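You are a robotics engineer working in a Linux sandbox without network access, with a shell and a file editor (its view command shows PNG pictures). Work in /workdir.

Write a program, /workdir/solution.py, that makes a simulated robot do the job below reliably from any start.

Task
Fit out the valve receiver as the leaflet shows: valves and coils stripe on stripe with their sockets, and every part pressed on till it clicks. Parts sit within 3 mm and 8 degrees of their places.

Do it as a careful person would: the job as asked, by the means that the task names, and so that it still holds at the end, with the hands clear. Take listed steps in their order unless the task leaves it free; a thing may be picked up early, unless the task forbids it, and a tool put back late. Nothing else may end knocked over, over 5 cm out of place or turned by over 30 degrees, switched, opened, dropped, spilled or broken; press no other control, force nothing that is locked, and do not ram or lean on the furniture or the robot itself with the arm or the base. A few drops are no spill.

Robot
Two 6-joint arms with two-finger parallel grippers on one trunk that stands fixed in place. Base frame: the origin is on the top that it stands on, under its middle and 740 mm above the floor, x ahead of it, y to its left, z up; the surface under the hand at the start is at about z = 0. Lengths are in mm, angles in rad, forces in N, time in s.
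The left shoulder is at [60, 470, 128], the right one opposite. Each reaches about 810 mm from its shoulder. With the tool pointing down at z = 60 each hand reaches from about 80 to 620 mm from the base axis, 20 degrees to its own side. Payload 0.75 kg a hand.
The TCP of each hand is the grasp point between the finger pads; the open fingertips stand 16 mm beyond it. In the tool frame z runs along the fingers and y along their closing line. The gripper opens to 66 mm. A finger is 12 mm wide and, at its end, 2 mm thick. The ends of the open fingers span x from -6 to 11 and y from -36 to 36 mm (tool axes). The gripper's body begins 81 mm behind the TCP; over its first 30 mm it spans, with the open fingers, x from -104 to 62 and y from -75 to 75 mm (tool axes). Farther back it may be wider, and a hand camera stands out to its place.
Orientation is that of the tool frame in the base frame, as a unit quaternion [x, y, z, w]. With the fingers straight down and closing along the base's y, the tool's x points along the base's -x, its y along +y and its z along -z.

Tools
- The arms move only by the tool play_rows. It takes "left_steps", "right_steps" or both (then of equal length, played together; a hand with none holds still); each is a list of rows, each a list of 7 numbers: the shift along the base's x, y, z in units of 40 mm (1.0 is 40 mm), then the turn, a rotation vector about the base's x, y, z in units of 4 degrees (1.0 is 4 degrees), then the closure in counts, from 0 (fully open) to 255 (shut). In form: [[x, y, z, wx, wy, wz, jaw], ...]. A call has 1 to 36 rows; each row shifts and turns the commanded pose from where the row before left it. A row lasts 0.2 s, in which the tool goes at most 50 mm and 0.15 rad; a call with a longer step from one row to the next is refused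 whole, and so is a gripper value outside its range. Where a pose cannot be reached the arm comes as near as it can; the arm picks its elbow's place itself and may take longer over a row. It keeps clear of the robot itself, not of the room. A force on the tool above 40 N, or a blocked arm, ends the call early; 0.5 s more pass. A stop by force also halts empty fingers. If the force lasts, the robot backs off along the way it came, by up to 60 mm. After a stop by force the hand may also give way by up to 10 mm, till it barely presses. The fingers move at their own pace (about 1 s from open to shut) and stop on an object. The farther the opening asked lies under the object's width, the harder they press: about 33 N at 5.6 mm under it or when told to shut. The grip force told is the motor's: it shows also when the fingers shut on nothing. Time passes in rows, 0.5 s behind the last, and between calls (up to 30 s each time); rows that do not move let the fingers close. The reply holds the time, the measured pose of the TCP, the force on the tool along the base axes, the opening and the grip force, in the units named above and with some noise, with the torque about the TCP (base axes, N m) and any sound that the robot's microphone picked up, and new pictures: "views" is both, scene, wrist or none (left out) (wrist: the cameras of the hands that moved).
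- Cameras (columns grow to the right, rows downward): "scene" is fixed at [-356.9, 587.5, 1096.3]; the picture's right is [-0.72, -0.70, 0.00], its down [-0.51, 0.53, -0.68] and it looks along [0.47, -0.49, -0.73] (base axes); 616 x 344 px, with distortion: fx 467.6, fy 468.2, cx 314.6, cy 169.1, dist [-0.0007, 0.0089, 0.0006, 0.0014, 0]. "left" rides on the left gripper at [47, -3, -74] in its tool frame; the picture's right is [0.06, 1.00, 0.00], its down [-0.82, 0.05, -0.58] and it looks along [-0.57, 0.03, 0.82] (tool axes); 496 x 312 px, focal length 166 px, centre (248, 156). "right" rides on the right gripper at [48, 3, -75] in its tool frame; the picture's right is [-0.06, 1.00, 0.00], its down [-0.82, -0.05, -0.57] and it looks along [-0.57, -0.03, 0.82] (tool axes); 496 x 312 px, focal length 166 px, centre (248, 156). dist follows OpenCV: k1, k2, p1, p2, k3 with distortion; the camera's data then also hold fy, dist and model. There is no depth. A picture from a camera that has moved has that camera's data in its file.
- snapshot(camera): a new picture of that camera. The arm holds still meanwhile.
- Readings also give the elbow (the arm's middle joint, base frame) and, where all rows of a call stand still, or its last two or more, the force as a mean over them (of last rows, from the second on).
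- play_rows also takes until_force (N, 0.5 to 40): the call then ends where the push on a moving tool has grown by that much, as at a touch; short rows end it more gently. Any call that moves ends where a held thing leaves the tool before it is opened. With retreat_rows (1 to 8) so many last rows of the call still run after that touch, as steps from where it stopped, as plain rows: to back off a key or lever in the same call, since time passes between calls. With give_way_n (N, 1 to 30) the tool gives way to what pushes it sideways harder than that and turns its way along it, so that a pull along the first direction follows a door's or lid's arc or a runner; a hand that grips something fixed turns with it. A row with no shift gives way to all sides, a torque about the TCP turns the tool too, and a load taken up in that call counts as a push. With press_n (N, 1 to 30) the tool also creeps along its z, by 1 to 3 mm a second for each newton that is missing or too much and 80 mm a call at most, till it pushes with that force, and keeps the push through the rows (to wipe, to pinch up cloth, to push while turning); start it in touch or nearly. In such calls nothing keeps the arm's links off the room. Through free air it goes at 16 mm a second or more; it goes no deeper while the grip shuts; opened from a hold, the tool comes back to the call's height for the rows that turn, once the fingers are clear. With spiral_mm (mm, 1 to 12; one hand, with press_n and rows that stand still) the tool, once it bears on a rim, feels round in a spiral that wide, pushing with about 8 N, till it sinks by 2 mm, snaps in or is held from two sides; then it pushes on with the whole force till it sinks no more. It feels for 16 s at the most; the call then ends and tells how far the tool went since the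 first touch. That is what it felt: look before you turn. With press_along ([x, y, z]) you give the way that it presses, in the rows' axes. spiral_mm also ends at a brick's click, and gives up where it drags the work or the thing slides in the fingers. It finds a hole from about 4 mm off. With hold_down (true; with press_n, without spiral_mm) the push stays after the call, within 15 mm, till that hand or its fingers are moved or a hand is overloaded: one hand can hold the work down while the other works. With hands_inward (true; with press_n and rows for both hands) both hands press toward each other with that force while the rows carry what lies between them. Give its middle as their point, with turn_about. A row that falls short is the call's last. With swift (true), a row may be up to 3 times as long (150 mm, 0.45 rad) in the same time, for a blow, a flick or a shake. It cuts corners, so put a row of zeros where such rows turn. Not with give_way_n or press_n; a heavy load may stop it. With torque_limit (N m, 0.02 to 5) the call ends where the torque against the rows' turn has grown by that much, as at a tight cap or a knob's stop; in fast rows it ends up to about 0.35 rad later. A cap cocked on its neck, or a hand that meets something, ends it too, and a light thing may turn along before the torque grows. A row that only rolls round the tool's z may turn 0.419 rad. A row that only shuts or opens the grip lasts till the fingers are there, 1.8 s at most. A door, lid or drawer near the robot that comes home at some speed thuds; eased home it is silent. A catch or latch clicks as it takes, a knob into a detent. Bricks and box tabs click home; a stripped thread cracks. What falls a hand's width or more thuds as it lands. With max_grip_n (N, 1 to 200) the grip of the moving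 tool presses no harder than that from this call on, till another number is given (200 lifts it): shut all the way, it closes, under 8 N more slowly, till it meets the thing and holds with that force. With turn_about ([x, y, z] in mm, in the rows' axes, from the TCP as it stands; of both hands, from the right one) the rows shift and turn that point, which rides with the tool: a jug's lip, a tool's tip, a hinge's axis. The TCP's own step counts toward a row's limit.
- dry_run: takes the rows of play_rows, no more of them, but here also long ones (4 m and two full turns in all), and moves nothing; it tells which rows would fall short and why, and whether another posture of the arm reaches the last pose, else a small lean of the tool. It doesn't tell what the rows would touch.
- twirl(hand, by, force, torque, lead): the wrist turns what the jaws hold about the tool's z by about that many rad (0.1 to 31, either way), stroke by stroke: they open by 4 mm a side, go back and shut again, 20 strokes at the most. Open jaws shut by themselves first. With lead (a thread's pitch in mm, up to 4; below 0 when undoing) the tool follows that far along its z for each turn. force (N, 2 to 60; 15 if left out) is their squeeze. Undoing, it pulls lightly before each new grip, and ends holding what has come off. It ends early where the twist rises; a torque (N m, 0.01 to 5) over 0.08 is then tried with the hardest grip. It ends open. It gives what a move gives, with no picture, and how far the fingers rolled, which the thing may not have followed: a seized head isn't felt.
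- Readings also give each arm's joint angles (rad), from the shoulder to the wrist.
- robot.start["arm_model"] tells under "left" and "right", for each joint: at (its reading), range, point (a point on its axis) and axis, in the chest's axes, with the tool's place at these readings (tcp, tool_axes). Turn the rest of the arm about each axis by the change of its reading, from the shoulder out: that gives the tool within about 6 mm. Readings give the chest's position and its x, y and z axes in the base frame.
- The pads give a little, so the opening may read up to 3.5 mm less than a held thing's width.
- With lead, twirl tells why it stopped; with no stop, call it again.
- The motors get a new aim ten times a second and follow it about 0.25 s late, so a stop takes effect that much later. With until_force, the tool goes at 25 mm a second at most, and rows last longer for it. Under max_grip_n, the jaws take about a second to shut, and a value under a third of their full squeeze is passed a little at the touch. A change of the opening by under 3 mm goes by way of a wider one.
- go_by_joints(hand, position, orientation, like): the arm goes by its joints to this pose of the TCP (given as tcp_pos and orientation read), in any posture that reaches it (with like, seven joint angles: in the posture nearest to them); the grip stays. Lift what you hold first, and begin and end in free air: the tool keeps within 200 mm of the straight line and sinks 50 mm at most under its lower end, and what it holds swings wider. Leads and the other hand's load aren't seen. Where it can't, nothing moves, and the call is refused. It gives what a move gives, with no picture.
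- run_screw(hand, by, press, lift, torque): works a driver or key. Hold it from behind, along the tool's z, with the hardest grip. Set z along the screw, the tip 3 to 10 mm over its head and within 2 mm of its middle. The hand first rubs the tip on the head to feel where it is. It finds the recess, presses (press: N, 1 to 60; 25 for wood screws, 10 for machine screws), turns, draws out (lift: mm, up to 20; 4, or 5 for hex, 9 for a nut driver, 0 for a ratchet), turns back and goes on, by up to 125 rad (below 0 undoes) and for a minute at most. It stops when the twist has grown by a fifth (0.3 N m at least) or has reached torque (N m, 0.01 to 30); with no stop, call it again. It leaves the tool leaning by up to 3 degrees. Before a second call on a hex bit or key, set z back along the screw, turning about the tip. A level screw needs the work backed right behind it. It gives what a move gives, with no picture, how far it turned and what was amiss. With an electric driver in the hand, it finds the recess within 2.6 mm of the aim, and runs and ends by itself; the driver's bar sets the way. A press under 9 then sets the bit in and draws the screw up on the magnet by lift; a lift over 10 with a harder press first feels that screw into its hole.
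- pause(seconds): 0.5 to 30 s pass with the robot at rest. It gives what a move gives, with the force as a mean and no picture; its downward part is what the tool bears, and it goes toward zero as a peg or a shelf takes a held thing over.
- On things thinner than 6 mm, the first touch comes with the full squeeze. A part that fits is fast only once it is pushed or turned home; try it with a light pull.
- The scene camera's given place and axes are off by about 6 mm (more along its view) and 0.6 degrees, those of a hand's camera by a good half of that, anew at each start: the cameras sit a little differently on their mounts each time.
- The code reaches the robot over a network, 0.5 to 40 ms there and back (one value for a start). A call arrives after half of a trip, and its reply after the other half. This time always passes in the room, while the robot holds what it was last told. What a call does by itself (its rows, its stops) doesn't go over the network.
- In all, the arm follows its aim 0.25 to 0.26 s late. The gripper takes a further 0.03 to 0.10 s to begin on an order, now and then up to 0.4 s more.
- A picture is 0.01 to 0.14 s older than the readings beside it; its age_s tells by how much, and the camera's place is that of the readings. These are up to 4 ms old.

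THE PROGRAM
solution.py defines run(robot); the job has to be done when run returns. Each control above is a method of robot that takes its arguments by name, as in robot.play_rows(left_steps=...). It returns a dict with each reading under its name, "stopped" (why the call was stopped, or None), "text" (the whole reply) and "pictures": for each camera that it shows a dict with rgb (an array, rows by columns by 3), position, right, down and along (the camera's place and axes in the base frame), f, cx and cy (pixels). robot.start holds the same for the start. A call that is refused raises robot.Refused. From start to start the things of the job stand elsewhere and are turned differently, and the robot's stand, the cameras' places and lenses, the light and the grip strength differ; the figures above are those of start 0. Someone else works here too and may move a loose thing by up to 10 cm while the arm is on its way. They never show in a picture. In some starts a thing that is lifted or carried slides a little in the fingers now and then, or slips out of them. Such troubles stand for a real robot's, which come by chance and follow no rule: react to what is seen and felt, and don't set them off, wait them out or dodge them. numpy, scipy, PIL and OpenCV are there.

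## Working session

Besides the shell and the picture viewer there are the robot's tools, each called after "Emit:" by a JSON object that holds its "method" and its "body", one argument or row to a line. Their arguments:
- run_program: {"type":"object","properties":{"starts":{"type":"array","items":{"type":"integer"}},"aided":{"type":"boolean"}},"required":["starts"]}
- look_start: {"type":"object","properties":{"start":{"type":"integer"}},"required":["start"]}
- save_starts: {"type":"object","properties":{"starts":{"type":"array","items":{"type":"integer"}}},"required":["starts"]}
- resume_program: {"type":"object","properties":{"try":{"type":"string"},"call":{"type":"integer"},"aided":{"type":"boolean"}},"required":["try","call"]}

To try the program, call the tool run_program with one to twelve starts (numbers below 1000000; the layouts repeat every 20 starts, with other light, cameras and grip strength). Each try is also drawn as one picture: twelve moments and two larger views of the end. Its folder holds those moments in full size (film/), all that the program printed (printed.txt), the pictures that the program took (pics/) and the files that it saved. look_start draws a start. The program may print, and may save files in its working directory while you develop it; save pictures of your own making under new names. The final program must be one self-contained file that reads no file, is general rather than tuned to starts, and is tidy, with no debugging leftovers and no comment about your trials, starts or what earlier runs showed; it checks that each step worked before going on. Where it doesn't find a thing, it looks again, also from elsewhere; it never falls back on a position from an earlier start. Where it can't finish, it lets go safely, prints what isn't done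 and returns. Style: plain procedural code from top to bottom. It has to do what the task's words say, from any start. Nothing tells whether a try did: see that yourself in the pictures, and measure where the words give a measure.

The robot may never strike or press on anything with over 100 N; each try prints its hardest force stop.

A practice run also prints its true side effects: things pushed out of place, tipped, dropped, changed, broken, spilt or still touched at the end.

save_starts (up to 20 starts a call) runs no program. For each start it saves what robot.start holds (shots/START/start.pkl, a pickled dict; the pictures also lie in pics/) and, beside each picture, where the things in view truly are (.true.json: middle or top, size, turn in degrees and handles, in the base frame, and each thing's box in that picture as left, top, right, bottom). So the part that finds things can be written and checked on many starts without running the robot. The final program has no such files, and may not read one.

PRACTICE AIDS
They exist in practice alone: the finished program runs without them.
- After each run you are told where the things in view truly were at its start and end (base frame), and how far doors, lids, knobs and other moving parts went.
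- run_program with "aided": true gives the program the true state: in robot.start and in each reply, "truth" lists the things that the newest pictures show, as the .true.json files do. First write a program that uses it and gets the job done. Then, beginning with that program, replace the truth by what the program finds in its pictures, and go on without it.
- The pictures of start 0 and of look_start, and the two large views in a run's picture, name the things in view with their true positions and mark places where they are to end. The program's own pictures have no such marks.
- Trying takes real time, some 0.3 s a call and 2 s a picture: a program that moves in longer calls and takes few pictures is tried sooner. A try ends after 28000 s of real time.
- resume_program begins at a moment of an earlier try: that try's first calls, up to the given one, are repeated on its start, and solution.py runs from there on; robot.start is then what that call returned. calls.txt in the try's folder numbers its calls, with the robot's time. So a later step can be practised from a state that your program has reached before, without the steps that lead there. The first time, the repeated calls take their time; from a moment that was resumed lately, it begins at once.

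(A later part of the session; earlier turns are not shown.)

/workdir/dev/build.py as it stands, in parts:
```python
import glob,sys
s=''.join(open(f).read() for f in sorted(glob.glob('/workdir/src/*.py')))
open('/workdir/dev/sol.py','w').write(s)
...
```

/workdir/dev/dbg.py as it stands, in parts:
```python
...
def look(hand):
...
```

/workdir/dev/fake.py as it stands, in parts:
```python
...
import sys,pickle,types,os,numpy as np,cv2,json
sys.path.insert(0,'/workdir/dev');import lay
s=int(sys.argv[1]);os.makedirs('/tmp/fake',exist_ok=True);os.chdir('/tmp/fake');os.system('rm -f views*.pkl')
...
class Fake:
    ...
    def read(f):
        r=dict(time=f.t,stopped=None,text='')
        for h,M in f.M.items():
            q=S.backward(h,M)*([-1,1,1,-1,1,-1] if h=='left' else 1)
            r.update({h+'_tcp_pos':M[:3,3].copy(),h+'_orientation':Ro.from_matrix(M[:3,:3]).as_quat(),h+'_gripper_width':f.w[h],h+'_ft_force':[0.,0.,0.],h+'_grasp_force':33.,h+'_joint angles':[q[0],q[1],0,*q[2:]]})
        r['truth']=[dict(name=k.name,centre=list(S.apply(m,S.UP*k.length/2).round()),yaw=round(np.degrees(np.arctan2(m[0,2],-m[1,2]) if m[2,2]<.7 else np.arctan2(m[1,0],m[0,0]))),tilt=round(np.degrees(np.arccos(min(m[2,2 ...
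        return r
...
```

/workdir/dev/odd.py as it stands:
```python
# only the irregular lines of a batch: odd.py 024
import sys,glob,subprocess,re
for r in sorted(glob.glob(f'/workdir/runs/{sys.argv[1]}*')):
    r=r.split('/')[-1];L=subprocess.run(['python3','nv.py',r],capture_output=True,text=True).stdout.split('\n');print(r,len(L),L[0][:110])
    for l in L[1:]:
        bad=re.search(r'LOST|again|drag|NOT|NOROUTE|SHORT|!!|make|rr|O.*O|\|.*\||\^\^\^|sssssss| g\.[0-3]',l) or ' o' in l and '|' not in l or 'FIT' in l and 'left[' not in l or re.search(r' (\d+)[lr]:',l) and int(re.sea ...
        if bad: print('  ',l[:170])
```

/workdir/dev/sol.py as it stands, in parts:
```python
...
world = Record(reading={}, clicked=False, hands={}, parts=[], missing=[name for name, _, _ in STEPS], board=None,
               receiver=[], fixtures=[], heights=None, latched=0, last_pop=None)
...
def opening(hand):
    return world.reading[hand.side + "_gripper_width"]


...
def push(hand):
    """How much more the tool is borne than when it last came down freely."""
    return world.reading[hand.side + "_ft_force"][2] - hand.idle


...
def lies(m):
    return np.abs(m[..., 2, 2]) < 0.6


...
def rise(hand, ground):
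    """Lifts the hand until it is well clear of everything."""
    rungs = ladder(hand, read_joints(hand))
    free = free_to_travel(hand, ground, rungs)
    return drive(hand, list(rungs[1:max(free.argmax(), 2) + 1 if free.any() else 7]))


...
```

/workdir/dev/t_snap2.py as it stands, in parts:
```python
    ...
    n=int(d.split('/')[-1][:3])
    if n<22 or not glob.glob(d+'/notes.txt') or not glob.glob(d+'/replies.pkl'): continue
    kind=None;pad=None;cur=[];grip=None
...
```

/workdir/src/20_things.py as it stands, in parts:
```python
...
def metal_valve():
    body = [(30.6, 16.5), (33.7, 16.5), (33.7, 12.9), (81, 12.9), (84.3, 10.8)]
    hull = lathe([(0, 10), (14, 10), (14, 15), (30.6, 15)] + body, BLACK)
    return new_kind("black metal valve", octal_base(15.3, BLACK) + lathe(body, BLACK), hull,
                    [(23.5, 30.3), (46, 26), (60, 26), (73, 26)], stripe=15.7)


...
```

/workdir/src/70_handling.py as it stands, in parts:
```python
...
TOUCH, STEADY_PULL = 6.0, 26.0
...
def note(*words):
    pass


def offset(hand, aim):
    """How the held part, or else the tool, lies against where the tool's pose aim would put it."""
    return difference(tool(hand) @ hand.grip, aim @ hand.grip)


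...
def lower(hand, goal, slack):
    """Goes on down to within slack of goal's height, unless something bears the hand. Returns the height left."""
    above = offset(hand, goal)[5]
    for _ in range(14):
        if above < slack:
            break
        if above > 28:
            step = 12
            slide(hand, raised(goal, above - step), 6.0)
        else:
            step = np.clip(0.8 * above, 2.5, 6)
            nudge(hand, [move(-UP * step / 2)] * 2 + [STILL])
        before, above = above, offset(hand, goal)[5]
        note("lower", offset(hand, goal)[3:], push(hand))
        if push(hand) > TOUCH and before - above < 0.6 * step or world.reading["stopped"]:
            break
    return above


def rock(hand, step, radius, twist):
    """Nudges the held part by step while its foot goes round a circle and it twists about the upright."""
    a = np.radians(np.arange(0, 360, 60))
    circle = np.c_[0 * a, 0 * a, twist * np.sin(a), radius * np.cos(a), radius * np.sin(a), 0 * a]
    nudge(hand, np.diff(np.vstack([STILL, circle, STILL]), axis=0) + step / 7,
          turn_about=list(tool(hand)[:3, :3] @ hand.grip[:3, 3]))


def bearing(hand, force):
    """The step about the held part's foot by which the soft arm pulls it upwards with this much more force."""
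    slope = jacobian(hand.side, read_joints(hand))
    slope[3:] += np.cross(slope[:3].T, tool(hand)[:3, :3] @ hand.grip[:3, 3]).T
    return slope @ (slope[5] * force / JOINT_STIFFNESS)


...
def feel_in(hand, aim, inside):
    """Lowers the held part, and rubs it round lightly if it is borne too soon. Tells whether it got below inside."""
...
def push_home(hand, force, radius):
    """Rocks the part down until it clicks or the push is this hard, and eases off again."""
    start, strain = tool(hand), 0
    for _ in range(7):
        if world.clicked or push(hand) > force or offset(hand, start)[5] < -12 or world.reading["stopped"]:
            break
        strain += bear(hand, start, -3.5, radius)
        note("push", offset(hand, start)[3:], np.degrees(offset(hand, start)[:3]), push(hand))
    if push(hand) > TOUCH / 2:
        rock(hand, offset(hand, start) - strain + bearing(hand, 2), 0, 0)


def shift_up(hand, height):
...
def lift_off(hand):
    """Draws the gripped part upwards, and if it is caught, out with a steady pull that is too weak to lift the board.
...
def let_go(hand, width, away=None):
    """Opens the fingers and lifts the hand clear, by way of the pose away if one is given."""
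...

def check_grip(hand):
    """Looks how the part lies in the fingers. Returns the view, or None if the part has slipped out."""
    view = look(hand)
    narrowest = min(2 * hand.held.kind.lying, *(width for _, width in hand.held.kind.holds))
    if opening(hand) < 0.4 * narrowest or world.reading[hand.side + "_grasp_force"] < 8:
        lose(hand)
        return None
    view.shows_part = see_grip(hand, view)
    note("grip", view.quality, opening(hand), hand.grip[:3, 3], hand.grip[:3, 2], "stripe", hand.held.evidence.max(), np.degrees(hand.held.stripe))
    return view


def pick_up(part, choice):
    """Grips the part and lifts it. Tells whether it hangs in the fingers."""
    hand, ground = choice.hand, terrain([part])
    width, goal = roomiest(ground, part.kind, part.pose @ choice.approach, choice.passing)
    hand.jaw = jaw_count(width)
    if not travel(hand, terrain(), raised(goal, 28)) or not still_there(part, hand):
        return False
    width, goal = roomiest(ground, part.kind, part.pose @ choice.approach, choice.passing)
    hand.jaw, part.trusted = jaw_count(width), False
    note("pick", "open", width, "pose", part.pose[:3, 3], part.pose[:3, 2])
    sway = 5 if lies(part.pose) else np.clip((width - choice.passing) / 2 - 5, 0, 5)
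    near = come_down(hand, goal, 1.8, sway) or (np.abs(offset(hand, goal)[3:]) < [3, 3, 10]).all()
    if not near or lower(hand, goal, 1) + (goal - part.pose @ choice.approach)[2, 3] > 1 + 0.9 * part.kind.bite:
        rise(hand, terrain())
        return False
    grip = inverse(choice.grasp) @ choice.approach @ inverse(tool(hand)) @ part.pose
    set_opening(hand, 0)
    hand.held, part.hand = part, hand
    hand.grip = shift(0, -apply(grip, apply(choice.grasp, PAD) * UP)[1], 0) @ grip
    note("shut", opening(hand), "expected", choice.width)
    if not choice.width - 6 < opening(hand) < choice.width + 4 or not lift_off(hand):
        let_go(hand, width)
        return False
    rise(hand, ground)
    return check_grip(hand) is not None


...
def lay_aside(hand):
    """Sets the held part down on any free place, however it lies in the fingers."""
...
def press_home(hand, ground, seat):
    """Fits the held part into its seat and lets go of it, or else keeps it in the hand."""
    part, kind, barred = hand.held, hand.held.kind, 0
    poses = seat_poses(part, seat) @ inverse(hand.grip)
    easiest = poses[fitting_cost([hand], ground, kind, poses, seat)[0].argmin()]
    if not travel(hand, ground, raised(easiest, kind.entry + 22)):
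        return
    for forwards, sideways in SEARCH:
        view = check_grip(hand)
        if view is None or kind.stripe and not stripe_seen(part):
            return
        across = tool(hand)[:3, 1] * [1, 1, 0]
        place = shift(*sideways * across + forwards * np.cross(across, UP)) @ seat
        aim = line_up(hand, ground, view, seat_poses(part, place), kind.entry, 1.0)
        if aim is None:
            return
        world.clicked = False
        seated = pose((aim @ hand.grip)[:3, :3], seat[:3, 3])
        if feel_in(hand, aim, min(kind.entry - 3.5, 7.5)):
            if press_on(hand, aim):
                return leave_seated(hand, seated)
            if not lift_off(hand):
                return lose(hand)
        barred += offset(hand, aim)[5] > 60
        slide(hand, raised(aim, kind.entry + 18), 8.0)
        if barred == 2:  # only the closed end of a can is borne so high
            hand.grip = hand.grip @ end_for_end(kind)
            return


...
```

```bash
cd /workdir; cp -r src bak/src_036; cat dev/ed.py; cat > /tmp/e.py <<'E'
import sys;sys.path.insert(0,'/workdir/dev')
import re
def sub(f,a,b):
    p='/workdir/src/'+f;s=open(p).read();assert s.count(a)==1,(f,a,s.count(a));open(p,'w').write(s.replace(a,b))
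sub('20_things.py',"(73, 26)], stripe=15.7)","(73, 26)], stripe=15.7, best_height=55)")
sub('70_handling.py','''    if push(hand) > TOUCH / 2:
        rock(hand, offset(hand, start) - strain + bearing(hand, 2), 0, 0)
''','''    if push(hand) > TOUCH / 2:
        ease = offset(hand, start) - strain + bearing(hand, 2)
        rock(hand, ease / max(ease[5] / bearing(hand, push(hand) + 3)[5], 1), 0, 0)
''')
sub('70_handling.py','''def check_grip(hand):
    """Looks how the part lies in the fingers. Returns the view, or None if the part has slipped out."""
    view = look(hand)
    narrowest = min(2 * hand.held.kind.lying, *(width for _, width in hand.held.kind.holds))
    if opening(hand) < 0.4 * narrowest or world.reading[hand.side + "_grasp_force"] < 8:
''','''def slipped(hand):
    narrowest = min(2 * hand.held.kind.lying, *(width for _, width in hand.held.kind.holds))
    return opening(hand) < 0.4 * narrowest or world.reading[hand.side + "_grasp_force"] < 8


def check_grip(hand):
    """Looks how the part lies in the fingers. Returns the view, or None if the part has slipped out."""
    view = look(hand)
    if slipped(hand):
''')
sub('70_handling.py','''        if feel_in(hand, aim, min(kind.entry - 3.5, 7.5)):
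''','''        if feel_in(hand, aim, min(kind.entry - 3.5, 7.5)) and not slipped(hand):
''')
sub('70_handling.py','''    if not choice.width - 6 < opening(hand) < choice.width + 4 or not lift_off(hand):
        let_go(hand, width)
        return False
    rise(hand, ground)
    return check_grip(hand) is not None
''','''    widest = choice.passing if part.failures and lies(part.pose) else choice.width
    if not choice.width - 6 < opening(hand) < widest + 4 or not lift_off(hand):
        let_go(hand, width)
        return False
    rise(hand, ground)
    if opening(hand) > choice.width + 4:
        lay_aside(hand)
        return False
    return check_grip(hand) is not None
''')
sub('70_handling.py','''    """Grips the part and lifts it. Tells whether it hangs in the fingers."""''','''    """Grips the part and lifts it; one that is hemmed in may stay askew until then. Tells whether it hangs squarely in
    the fingers."""''')
sub('70_handling.py','''    above = offset(hand, goal)[5]
    for _ in range(14):
        if above < slack:
            break
''','''    above, stalls = offset(hand, goal)[5], 0
    for _ in range(14):
        if above < slack or stalls > 4:
            break
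''')
sub('70_handling.py','''        note("lower", offset(hand, goal)[3:], push(hand))
''','''        stalls += before - above < 0.3
        note("lower", offset(hand, goal)[3:], push(hand))
''')
E
python3 /tmp/e.py && python3 dev/build.py dev/dbg.py && cd dev && timeout 500 python3 fake.py 1 2>&1 | tail -5 | cut -c1-200
```

```text
def sub(path,old,new):
    path='/workdir/'+path;s=open(path).read();assert s.count(old)==1,(path,old,s.count(old));open(path,'w').write(s.replace(old,new))
def between(path,a,b,new):
    path='/workdir/'+path;s=open(path).read();i=s.index(a);j=s.index(b,i+1) if b else len(s);open(path,'w').write(s[:i]+new+s[j:])
Every part is pressed home.
real 148 cpu 172 calls 498 views 112 seated 12
```

```bash
cd /workdir; tail -3 solution.py | cut -c1-100
```

```text
_map=map_room
def map_room(*a):
    _map(*a);np.save('heights.npy',world.heights.astype(np.float16))
```

Emit:
{"method": "run_program", "body": {
  "starts": [515,516,503,510,518,507],
  "aided": true
}}

```text
start 515: the program ran to its end; ended at 960 s after 543 calls; force stops 0; side effects: none; picture: runs/037_start515/film.png
truly, at the start (base frame, mm): small valve middle [467.0, 169.0, 24.0], turned 53.0 degrees; small valve middle [154.0, 129.0, 15.0], turned 91.0 degrees; tall valve middle [526.0, -374.0, 21.0], turned 128.0 degrees; black metal valve middle [509.0, -164.0, 24.0], turned -82.0 degrees; red coil middle [203.0, -10.0, 40.0], turned -50.0 degrees; green coil middle [320.0, -327.0, 24.0], turned 1.0 degrees; blue crystal middle [425.0, -293.0, 14.0], turned -117.0 degrees; yellow crystal middle [408.0, -326.0, 14.0], turned 79.0 degrees; screening can middle [301.0, 131.0, 56.0], turned 13.0 degrees; fluted knob middle [196.0, 229.0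, 11.0], turned -4.0 degrees; screening can middle [503.0, 21.0, 56.0], turned 11.0 degrees; fluted knob middle [225.0, -182.0, 20.0], turned -106.0 degrees; receiver chassis middle [374.0, -64.0, 65.0], turned -90.0 degrees; blue work board middle [374.0, -64.0, 13.0], turned -90.0 degrees; orange t-shirt middle [278.0, 398.0, 51.0], its own corners (two of the hem, then the upper outer ends) [[279.0, 484.0, 1.0], [250.0, 446.0, 2.0], [187.0, 320.0, 1.0], [208.0, 464.0, 1.0]], the middle of its top edge [241.0, 344.0, 77.0], 11% lying open; receiver leaflet middle [659.0, -64.0, 133.0], turned -90.0 degrees
truly, at the end (base frame, mm): tall valve middle [372.0, -50.0, 117.0], turned -91.0 degrees; black metal valve middle [366.0, -120.0, 103.0], turned -89.0 degrees; red coil middle [432.0, -12.0, 101.0], turned -91.0 degrees; green coil middle [374.0, 20.0, 101.0], turned -89.0 degrees; blue crystal middle [312.0, -24.0, 81.0], turned 91.0 degrees; yellow crystal middle [312.0, -80.0, 81.0], turned 90.0 degrees; screening can middle [432.0, 52.0, 106.0], turned 67.0 degrees; fluted knob middle [316.0, 48.0, 76.0], turned 143.0 degrees; screening can middle [432.0, -76.0, 106.0], turned -21.0 degrees; fluted knob middle [316.0, -164.0, 76.0], turned -166.0 degrees; orange t-shirt middle [278.0, 398.0, 51.0], its own corners (two of the hem, then the upper outer ends) [[279.0, 484.0, 1.0], [250.0, 446.0, 2.0], [187.0, 320.0, 1.0], [208.0, 464.0, 1.0]], the middle of its top edge [241.0, 344.0, 77.0], 11% lying open; green t-shirt middle [328.0, -518.0, 42.0], its own corners (two of the hem, then the upper outer ends) [[292.0, -397.0, 2.0], [195.0, -551.0, 11.0], [265.0, -576.0, 11.0], [342.0, -465.0, 1.0]], the middle of its top edge [277.0, -623.0, 8.0], 12% lying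 open; grey caddy middle [319.0, 688.0, 21.0], turned -90.0 degrees; folded blue t-shirt middle [583.0, 387.0, 29.0], turned -89.0 degrees; folded blue t-shirt middle [588.0, 393.0, 10.0], turned -91.0 degrees; receiver chassis middle [374.0, -64.0, 65.0], turned -90.0 degrees
Every part is pressed home.
real 1169 cpu 173 calls 543 views 120 seated 12

start 516: the program ran to its end; ended at 1292 s after 707 calls; force stops 0; side effects: none; picture: runs/037_start516/film.png
truly, at the start (base frame, mm): small valve middle [217.0, 14.0, 24.0], turned -165.0 degrees; small valve middle [451.0, 136.0, 24.0], turned -41.0 degrees; tall valve middle [447.0, -344.0, 30.0], turned -51.0 degrees; black metal valve middle [531.0, -292.0, 23.0], turned 66.0 degrees; red coil middle [438.0, -229.0, 29.0], turned -76.0 degrees; green coil middle [547.0, -368.0, 40.0], turned 63.0 degrees; blue crystal middle [180.0, -302.0, 5.0], turned -78.0 degrees; yellow crystal middle [194.0, -84.0, 5.0], turned 123.0 degrees; screening can middle [243.0, 259.0, 47.0], turned -93.0 degrees; fluted knob middle [247.0, 68.0, 20.0], turned -172.0 degrees; screening can middle [238.0, 144.0, 56.0], turned -112.0 degrees; fluted knob middle [176.0, 0.0, 11.0], turned -67.0 degrees; receiver chassis middle [374.0, -64.0, 65.0], turned -90.0 degrees; blue work board middle [374.0, -64.0, 13.0], turned -90.0 degrees; green t-shirt middle [329.0, -518.0, 42.0], its own corners (two of the hem, then the upper outer ends) [[293.0, -397.0, 2.0], [195.0, -551.0, 11.0], [266.0, -576.0, 11.0], [343.0, -464.0, 1.0]], the middle of its top edge [277.0, -623.0, 8.0], 12% lying open; receiver leaflet middle [663.0, -60.0, 133.0], turned -91.0 degrees
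truly, at the end (base frame, mm): tall valve middle [371.0, -50.0, 117.0], turned -89.0 degrees; black metal valve middle [365.0, -120.0, 103.0], turned -89.0 degrees; red coil middle [431.0, -12.0, 101.0], turned -89.0 degrees; green coil middle [374.0, 20.0, 101.0], turned -89.0 degrees; blue crystal middle [311.0, -24.0, 81.0], turned 90.0 degrees; yellow crystal middle [311.0, -80.0, 81.0], turned -90.0 degrees; screening can middle [431.0, -76.0, 106.0], turned -177.0 degrees; fluted knob middle [316.0, 48.0, 76.0], turned 157.0 degrees; screening can middle [432.0, 52.0, 106.0], turned -125.0 degrees; fluted knob middle [315.0, -164.0, 76.0], turned 158.0 degrees; orange t-shirt middle [278.0, 398.0, 51.0], its own corners (two of the hem, then the upper outer ends) [[279.0, 484.0, 1.0], [250.0, 446.0, 2.0], [187.0, 320.0, 1.0], [207.0, 464.0, 1.0]], the middle of its top edge [241.0, 344.0, 77.0], 11% lying open; green t-shirt middle [329.0, -517.0, 42.0], its own corners (two of the hem, then the upper outer ends) [[293.0, -397.0, 2.0], [195.0, -551.0, 11.0], [265.0, -576.0, 11.0], [343.0, -464.0, 1.0]], the middle of its top edge [277.0, -623.0, 8.0], 12% lying open; grey caddy middle [319.0, 688.0, 21.0], turned -90.0 degrees; folded blue t-shirt middle [582.0, 387.0, 29.0], turned -89.0 degrees; folded blue t-shirt middle [588.0, 394.0, 10.0], turned -91.0 degrees; receiver chassis middle [373.0, -64.0, 65.0], turned -90.0 degrees
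Every part is pressed home.
real 1548 cpu 227 calls 707 views 162 seated 12

start 503: the program ran to its end; ended at 1024 s after 551 calls; force stops 0; side effects: none; picture: runs/037_start503/film.png
truly, at the start (base frame, mm): small valve middle [267.0, 129.0, 24.0], turned -81.0 degrees; small valve middle [204.0, -5.0, 21.0], turned 79.0 degrees; tall valve middle [237.0, -411.0, 22.0], turned 115.0 degrees; black metal valve middle [496.0, -404.0, 42.0], turned 119.0 degrees; red coil middle [480.0, -252.0, 52.0], turned 154.0 degrees; green coil middle [327.0, -324.0, 25.0], turned 30.0 degrees; blue crystal middle [192.0, -119.0, 5.0], turned 179.0 degrees; yellow crystal middle [531.0, -252.0, 14.0], turned -140.0 degrees; screening can middle [508.0, 53.0, 56.0], turned 168.0 degrees; fluted knob middle [85.0, 167.0, 11.0], turned 66.0 degrees; screening can middle [515.0, -119.0, 56.0], turned 148.0 degrees; fluted knob middle [552.0, 176.0, 11.0], turned -96.0 degrees; receiver chassis middle [374.0, -64.0, 65.0], turned -90.0 degrees; blue work board middle [374.0, -64.0, 13.0], turned -90.0 degrees; orange t-shirt middle [278.0, 398.0, 51.0], its own corners (two of the hem, then the upper outer ends) [[279.0, 484.0, 1.0], [250.0, 446.0, 2.0], [187.0, 320.0, 1.0], [207.0, 464.0, 1.0]], the middle of its top edge [241.0, 344.0, 77.0], 11% lying open; receiver leaflet middle [666.0, -81.0, 133.0], turned -91.0 degrees
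truly, at the end (base frame, mm): tall valve middle [371.0, -50.0, 117.0], turned -88.0 degrees; black metal valve middle [365.0, -120.0, 103.0], turned -89.0 degrees; red coil middle [431.0, -12.0, 101.0], turned -89.0 degrees; green coil middle [373.0, 20.0, 101.0], turned -89.0 degrees; blue crystal middle [311.0, -24.0, 81.0], turned 90.0 degrees; yellow crystal middle [311.0, -80.0, 81.0], turned 90.0 degrees; screening can middle [431.0, 52.0, 106.0], turned -134.0 degrees; fluted knob middle [315.0, 48.0, 76.0], turned 97.0 degrees; screening can middle [431.0, -76.0, 106.0], turned 87.0 degrees; fluted knob middle [315.0, -164.0, 76.0], turned -159.0 degrees; orange t-shirt middle [278.0, 398.0, 51.0], its own corners (two of the hem, then the upper outer ends) [[279.0, 484.0, 1.0], [250.0, 446.0, 2.0], [187.0, 320.0, 1.0], [207.0, 464.0, 1.0]], the middle of its top edge [241.0, 344.0, 77.0], 11% lying open; green t-shirt middle [329.0, -517.0, 41.0], its own corners (two of the hem, then the upper outer ends) [[292.0, -397.0, 2.0], [195.0, -550.0, 11.0], [266.0, -576.0, 11.0], [343.0, -464.0, 1.0]], the middle of its top edge [277.0, -623.0, 8.0], 12% lying open; grey caddy middle [319.0, 688.0, 21.0], turned -90.0 degrees; folded blue t-shirt middle [582.0, 387.0, 29.0], turned -89.0 degrees; folded blue t-shirt middle [588.0, 394.0, 10.0], turned -91.0 degrees; receiver chassis middle [373.0, -64.0, 65.0], turned -90.0 degrees
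Every part is pressed home.
real 1333 cpu 185 calls 551 views 121 seated 12

start 510: the program ran to its end; ended at 1038 s after 589 calls; force stops 0; side effects: none; picture: runs/037_start510/film.png
truly, at the start (base frame, mm): small valve middle [501.0, 128.0, 24.0], turned 100.0 degrees; small valve middle [220.0, 201.0, 23.0], turned 66.0 degrees; tall valve middle [485.0, -351.0, 30.0], turned -18.0 degrees; black metal valve middle [544.0, -333.0, 42.0], turned 88.0 degrees; red coil middle [222.0, -13.0, 24.0], turned 82.0 degrees; green coil middle [313.0, -382.0, 16.0], turned -131.0 degrees; blue crystal middle [404.0, -355.0, 14.0], turned 127.0 degrees; yellow crystal middle [231.0, 28.0, 14.0], turned 95.0 degrees; screening can middle [519.0, 3.0, 56.0], turned 155.0 degrees; fluted knob middle [351.0, 252.0, 11.0], turned -159.0 degrees; screening can middle [437.0, 155.0, 56.0], turned -172.0 degrees; fluted knob middle [222.0, -78.0, 20.0], turned -68.0 degrees; receiver chassis middle [374.0, -64.0, 65.0], turned -90.0 degrees; blue work board middle [374.0, -64.0, 13.0], turned -90.0 degrees; green t-shirt middle [328.0, -518.0, 42.0], its own corners (two of the hem, then the upper outer ends) [[292.0, -397.0, 2.0], [195.0, -551.0, 11.0], [265.0, -576.0, 11.0], [342.0, -465.0, 1.0]], the middle of its top edge [277.0, -623.0, 8.0], 12% lying open; receiver leaflet middle [659.0, -64.0, 133.0], turned -90.0 degrees
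truly, at the end (base frame, mm): tall valve middle [372.0, -50.0, 117.0], turned -87.0 degrees; black metal valve middle [366.0, -120.0, 103.0], turned -88.0 degrees; red coil middle [432.0, -12.0, 101.0], turned -89.0 degrees; green coil middle [374.0, 20.0, 101.0], turned -89.0 degrees; blue crystal middle [312.0, -24.0, 81.0], turned 89.0 degrees; yellow crystal middle [312.0, -80.0, 81.0], turned 91.0 degrees; screening can middle [432.0, -76.0, 106.0], turned 158.0 degrees; fluted knob middle [316.0, -164.0, 76.0], turned 67.0 degrees; screening can middle [432.0, 52.0, 106.0], turned -157.0 degrees; fluted knob middle [316.0, 48.0, 76.0], turned -68.0 degrees; orange t-shirt middle [278.0, 398.0, 51.0], its own corners (two of the hem, then the upper outer ends) [[279.0, 484.0, 1.0], [250.0, 446.0, 2.0], [187.0, 320.0, 1.0], [208.0, 464.0, 1.0]], the middle of its top edge [241.0, 344.0, 77.0], 11% lying open; green t-shirt middle [329.0, -518.0, 42.0], its own corners (two of the hem, then the upper outer ends) [[292.0, -397.0, 2.0], [195.0, -551.0, 11.0], [265.0, -576.0, 11.0], [342.0, -465.0, 1.0]], the middle of its top edge [277.0, -623.0, 8.0], 12% lying open; folded blue t-shirt middle [583.0, 387.0, 29.0], turned -89.0 degrees; folded blue t-shirt middle [588.0, 393.0, 10.0], turned -91.0 degrees; receiver chassis middle [374.0, -64.0, 65.0], turned -90.0 degrees
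Every part is pressed home.
real 1205 cpu 154 calls 589 views 125 seated 12

start 518: the program ran to its end; ended at 1011 s after 548 calls; force stops 0; side effects: none; picture: runs/037_start518/film.png
truly, at the start (base frame, mm): small valve middle [231.0, -46.0, 24.0], turned -132.0 degrees; small valve middle [290.0, 247.0, 41.0], turned -40.0 degrees; tall valve middle [518.0, -258.0, 29.0], turned -150.0 degrees; black metal valve middle [315.0, -291.0, 24.0], turned 83.0 degrees; red coil middle [248.0, 43.0, 25.0], turned -178.0 degrees; green coil middle [517.0, -442.0, 16.0], turned -54.0 degrees; blue crystal middle [515.0, -13.0, 14.0], turned -49.0 degrees; yellow crystal middle [222.0, -292.0, 14.0], turned 35.0 degrees; screening can middle [401.0, 151.0, 56.0], turned 170.0 degrees; fluted knob middle [197.0, 103.0, 11.0], turned -108.0 degrees; screening can middle [500.0, 158.0, 56.0], turned -89.0 degrees; fluted knob middle [216.0, -103.0, 20.0], turned -152.0 degrees; receiver chassis middle [374.0, -64.0, 65.0], turned -90.0 degrees; blue work board middle [374.0, -64.0, 13.0], turned -90.0 degrees; green t-shirt middle [328.0, -518.0, 42.0], its own corners (two of the hem, then the upper outer ends) [[292.0, -397.0, 2.0], [195.0, -551.0, 11.0], [265.0, -576.0, 11.0], [342.0, -465.0, 1.0]], the middle of its top edge [277.0, -623.0, 8.0], 12% lying open; orange t-shirt middle [278.0, 398.0, 51.0], its own corners (two of the hem, then the upper outer ends) [[279.0, 484.0, 1.0], [250.0, 446.0, 2.0], [187.0, 320.0, 1.0], [208.0, 464.0, 1.0]], the middle of its top edge [241.0, 344.0, 77.0], 11% lying open
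truly, at the end (base frame, mm): tall valve middle [372.0, -50.0, 117.0], turned -89.0 degrees; black metal valve middle [366.0, -120.0, 103.0], turned -88.0 degrees; red coil middle [432.0, -12.0, 101.0], turned -90.0 degrees; green coil middle [374.0, 20.0, 101.0], turned -89.0 degrees; blue crystal middle [312.0, -24.0, 81.0], turned 91.0 degrees; yellow crystal middle [312.0, -80.0, 81.0], turned 90.0 degrees; screening can middle [432.0, -76.0, 106.0], turned 172.0 degrees; fluted knob middle [316.0, -164.0, 76.0], turned -110.0 degrees; screening can middle [432.0, 52.0, 106.0], turned -65.0 degrees; fluted knob middle [316.0, 48.0, 76.0], turned -163.0 degrees; orange t-shirt middle [278.0, 398.0, 51.0], its own corners (two of the hem, then the upper outer ends) [[279.0, 484.0, 1.0], [250.0, 446.0, 2.0], [187.0, 320.0, 1.0], [208.0, 464.0, 1.0]], the middle of its top edge [241.0, 344.0, 77.0], 11% lying open; green t-shirt middle [328.0, -518.0, 42.0], its own corners (two of the hem, then the upper outer ends) [[292.0, -397.0, 2.0], [195.0, -551.0, 11.0], [265.0, -576.0, 11.0], [342.0, -465.0, 1.0]], the middle of its top edge [277.0, -623.0, 8.0], 12% lying open; folded blue t-shirt middle [583.0, 387.0, 29.0], turned -89.0 degrees; folded blue t-shirt middle [588.0, 393.0, 10.0], turned -91.0 degrees; receiver chassis middle [374.0, -64.0, 65.0], turned -90.0 degrees; blue work board middle [374.0, -64.0, 13.0], turned -90.0 degrees
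Every part is pressed home.
real 1295 cpu 184 calls 548 views 118 seated 12

start 507: the program ran to its end; ended at 1080 s after 594 calls; force stops 0; side effects: none; picture: runs/037_start507/film.png
truly, at the start (base frame, mm): small valve middle [183.0, -43.0, 41.0], turned -48.0 degrees; small valve middle [222.0, 184.0, 24.0], turned 140.0 degrees; tall valve middle [239.0, -168.0, 30.0], turned 64.0 degrees; black metal valve middle [489.0, -271.0, 25.0], turned -77.0 degrees; red coil middle [524.0, 9.0, 24.0], turned 118.0 degrees; green coil middle [184.0, -272.0, 40.0], turned -45.0 degrees; blue crystal middle [353.0, -397.0, 8.0], turned -3.0 degrees; yellow crystal middle [490.0, -335.0, 14.0], turned 131.0 degrees; screening can middle [497.0, 158.0, 56.0], turned 178.0 degrees; fluted knob middle [171.0, 77.0, 11.0], turned 130.0 degrees; screening can middle [520.0, 74.0, 56.0], turned 120.0 degrees; fluted knob middle [291.0, 175.0, 20.0], turned 26.0 degrees; orange t-shirt middle [278.0, 398.0, 51.0], its own corners (two of the hem, then the upper outer ends) [[279.0, 484.0, 1.0], [250.0, 446.0, 2.0], [187.0, 320.0, 1.0], [207.0, 464.0, 1.0]], the middle of its top edge [241.0, 344.0, 77.0], 11% lying open; folded blue t-shirt middle [582.0, 387.0, 29.0], turned -89.0 degrees; receiver chassis middle [374.0, -64.0, 65.0], turned -90.0 degrees; green t-shirt middle [329.0, -518.0, 42.0], its own corners (two of the hem, then the upper outer ends) [[293.0, -397.0, 2.0], [195.0, -551.0, 11.0], [266.0, -576.0, 11.0], [343.0, -465.0, 1.0]], the middle of its top edge [277.0, -623.0, 8.0], 12% lying open
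truly, at the end (base frame, mm): tall valve middle [372.0, -50.0, 117.0], turned -89.0 degrees; black metal valve middle [366.0, -120.0, 103.0], turned -88.0 degrees; red coil middle [432.0, -12.0, 101.0], turned -88.0 degrees; green coil middle [374.0, 20.0, 101.0], turned -88.0 degrees; blue crystal middle [312.0, -24.0, 81.0], turned 89.0 degrees; yellow crystal middle [312.0, -80.0, 81.0], turned -89.0 degrees; screening can middle [432.0, 52.0, 106.0], turned 160.0 degrees; fluted knob middle [316.0, 48.0, 76.0], turned 114.0 degrees; screening can middle [432.0, -76.0, 106.0], turned -176.0 degrees; fluted knob middle [316.0, -164.0, 76.0], turned -16.0 degrees; orange t-shirt middle [278.0, 398.0, 51.0], its own corners (two of the hem, then the upper outer ends) [[279.0, 484.0, 1.0], [250.0, 446.0, 2.0], [187.0, 320.0, 1.0], [207.0, 464.0, 1.0]], the middle of its top edge [241.0, 344.0, 77.0], 11% lying open; green t-shirt middle [330.0, -517.0, 39.0], its own corners (two of the hem, then the upper outer ends) [[293.0, -397.0, 2.0], [194.0, -549.0, 11.0], [266.0, -575.0, 11.0], [343.0, -465.0, 1.0]], the middle of its top edge [277.0, -623.0, 8.0], 12% lying open; grey caddy middle [319.0, 688.0, 21.0], turned -90.0 degrees; folded blue t-shirt middle [582.0, 387.0, 29.0], turned -89.0 degrees; folded blue t-shirt middle [588.0, 394.0, 10.0], turned -91.0 degrees; receiver chassis middle [374.0, -64.0, 65.0], turned -90.0 degrees
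Every part is pressed home.
real 1348 cpu 199 calls 594 views 132 seated 12
```

```bash
cd /workdir/dev; python3 odd.py 037 | cut -c1-220 | head -50; python3 t_snap.py 37 | cut -c1-200 | head; grep -H "!!" ../runs/037*/notes.txt | grep -v "None snap$" | sed 's/..\/runs\///;s/\/notes.txt//' | cut -c1-150 | head; python3 t_snap2.py black | grep 037_
```

```text
037_start503 26  P50(0.75 0.68 0.72 0.65 0.65 0.60 0.57 0.43 0.71 0.55 0.70 0.54) P70(0.68 0.66 0.61 0.83 0.68) #0
   239 red coi 17r: . . o65ssl shut-0^^^^^^^^^ g |263 ring21 g slllll down
   275 LOST red coil [375.0 -272.0 51.0] P286(0.75)
   436 yellow  19r: . . o44ssll shut-0^^ g |449 FIT5 BOARD g ssll!pO . left[-6.3 0.3 0.8] #9
   516 fluted  10l: .51 . o62sssl shut-1^^ g |529 FIT5 g sslrrrpppO!pO .32 left[0.0 0.0 0.0]
037_start507 30  P49(0.94 0.86 0.85 0.83 0.85 0.76 0.74 0.61 0.91 0.91 0.89 0.72) P55(0.78) #early10
   327 tall va 7r: . . o66ssll shut-3^
   341 LOST tall valve [360.4 -316.3 56.0] P353(0.76)
   408 black m 9r: . . o44ssll shut-2^ g |420 FIT10 g g |423 ring12 g sllll down
   461 yellow  31r: . . o62sss shut+1^ !!stopped in row 6 (right hand): the held thing l
   474 LOST yellow crystal [474.9 -328.9 2.6] P485(0.80)
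   511 blue cr 4r: . . o52ssl shut-0^ g |522 FIT3 g ssllrr!rO . left[1.4 -0.2 -0.6] #10
037_start510 33  P50(0.90 0.88 0.84 0.83 0.81 0.79 0.77 0.64 0.91 0.77 0.77 0.69) #early10
   296 red coi 11l: . .49 o65ssll shut-1^ g |309 FIT10 g sllllppppO!O . left[3.0 0.7 -2.3] #5
037_start515 27  P49(0.87 0.87 0.87 0.87 0.85 0.82 0.76 0.76 0.88 0.80 0.83 0.81) #0
   476 LOST fluted knob [201.4 217.6 10.5] P487(0.80)
037_start516 39  P49(0.90 0.78 0.78 0.75 0.72 0.72 0.71 0.68 0.83 0.76 0.72 0.50) P56(0.77 0.53) P62(0.65) #0
   90 small v 3l: . . o62ssl shut-0^ g |101 FIT1 g sllrrr g ssllll!lO . left[-0.8 -0.2 0.1] #1
   142 small v 14r: . . o46ssl shut-3^ g |154 FIT11 g g |157 ring13 g sllll down
   260 red coi 49r: . .54 o66ssll shut+4^ g |273 ring22 g.41 slll g.30 ssll g.25  g.29 |288 ring22 g.32 ssllll down
   300 LOST red coil [365.0 -256.0 51.0] P312(0.80) P317(0.83)
   377 LOST red coil [365.3 -321.2 51.0] P388(0.72)
   495 black m 22r: . . o42ssl shut-2^^ g |507 ring18 g sllll g sssll g ssll g |529 lay25 g sll down
   536 black m 11r: . . o33
037_start518 27  P51(0.89 0.87 0.80 0.73 0.73 0.74 0.72 0.70 0.78 0.57 0.66 0.57) P63(0.84 0.72 0.61 0.63) #early10
   284 green c 19r: . . o62ssl shut-1^ g |296 ring16 g.31 ssllll down
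   517 fluted  3r: NOROUTE5,13,0 . . o62sslll shut-3^ g |531 FIT1 g sslllpp!pO . left[0.8 -0.0 -0.1]
037_start503 538 fluted knob 5.77 6 11 13 |o1.5| SNAP@rock-9 4 |o0.2| left
037_start510 317 red coil 20.36 3 7 12 15 |o0.1| SNAP@set_ |o6.9| left
[(('black metal', False), 6), (('blue crystal', False), 5), (('fluted knob', False), 11), (('fluted knob', True), 1), (('green coil', False), 5), (('red coil', False), 5), (('red coil', True), 1), (('
037_start507:471 868 !! play_rows stopped in row 6 (right hand): the held thing left the tool; the commanded pose is now the measured one None
52.1 037_start507 455 right 57.22 24.20 lean 23 4 |o-2.1|
52.5 037_start503 430 right 57.22 24.00 lean 22 7 |o0.3|
52.9 037_start515 417 right 57.22 23.60 lean 19 2 |o-4.1|
53.7 037_start518 431 right 57.22 23.70 lean 24 2 5 SNAP 7 |o-3.3|
54.2 037_start510 473 right 57.22 24.20 lean 21 7 |o-1.0|
65.1 037_start516 594 right 70.22 23.40 lean 24 2 SNAP 5 |o-2.2|
```

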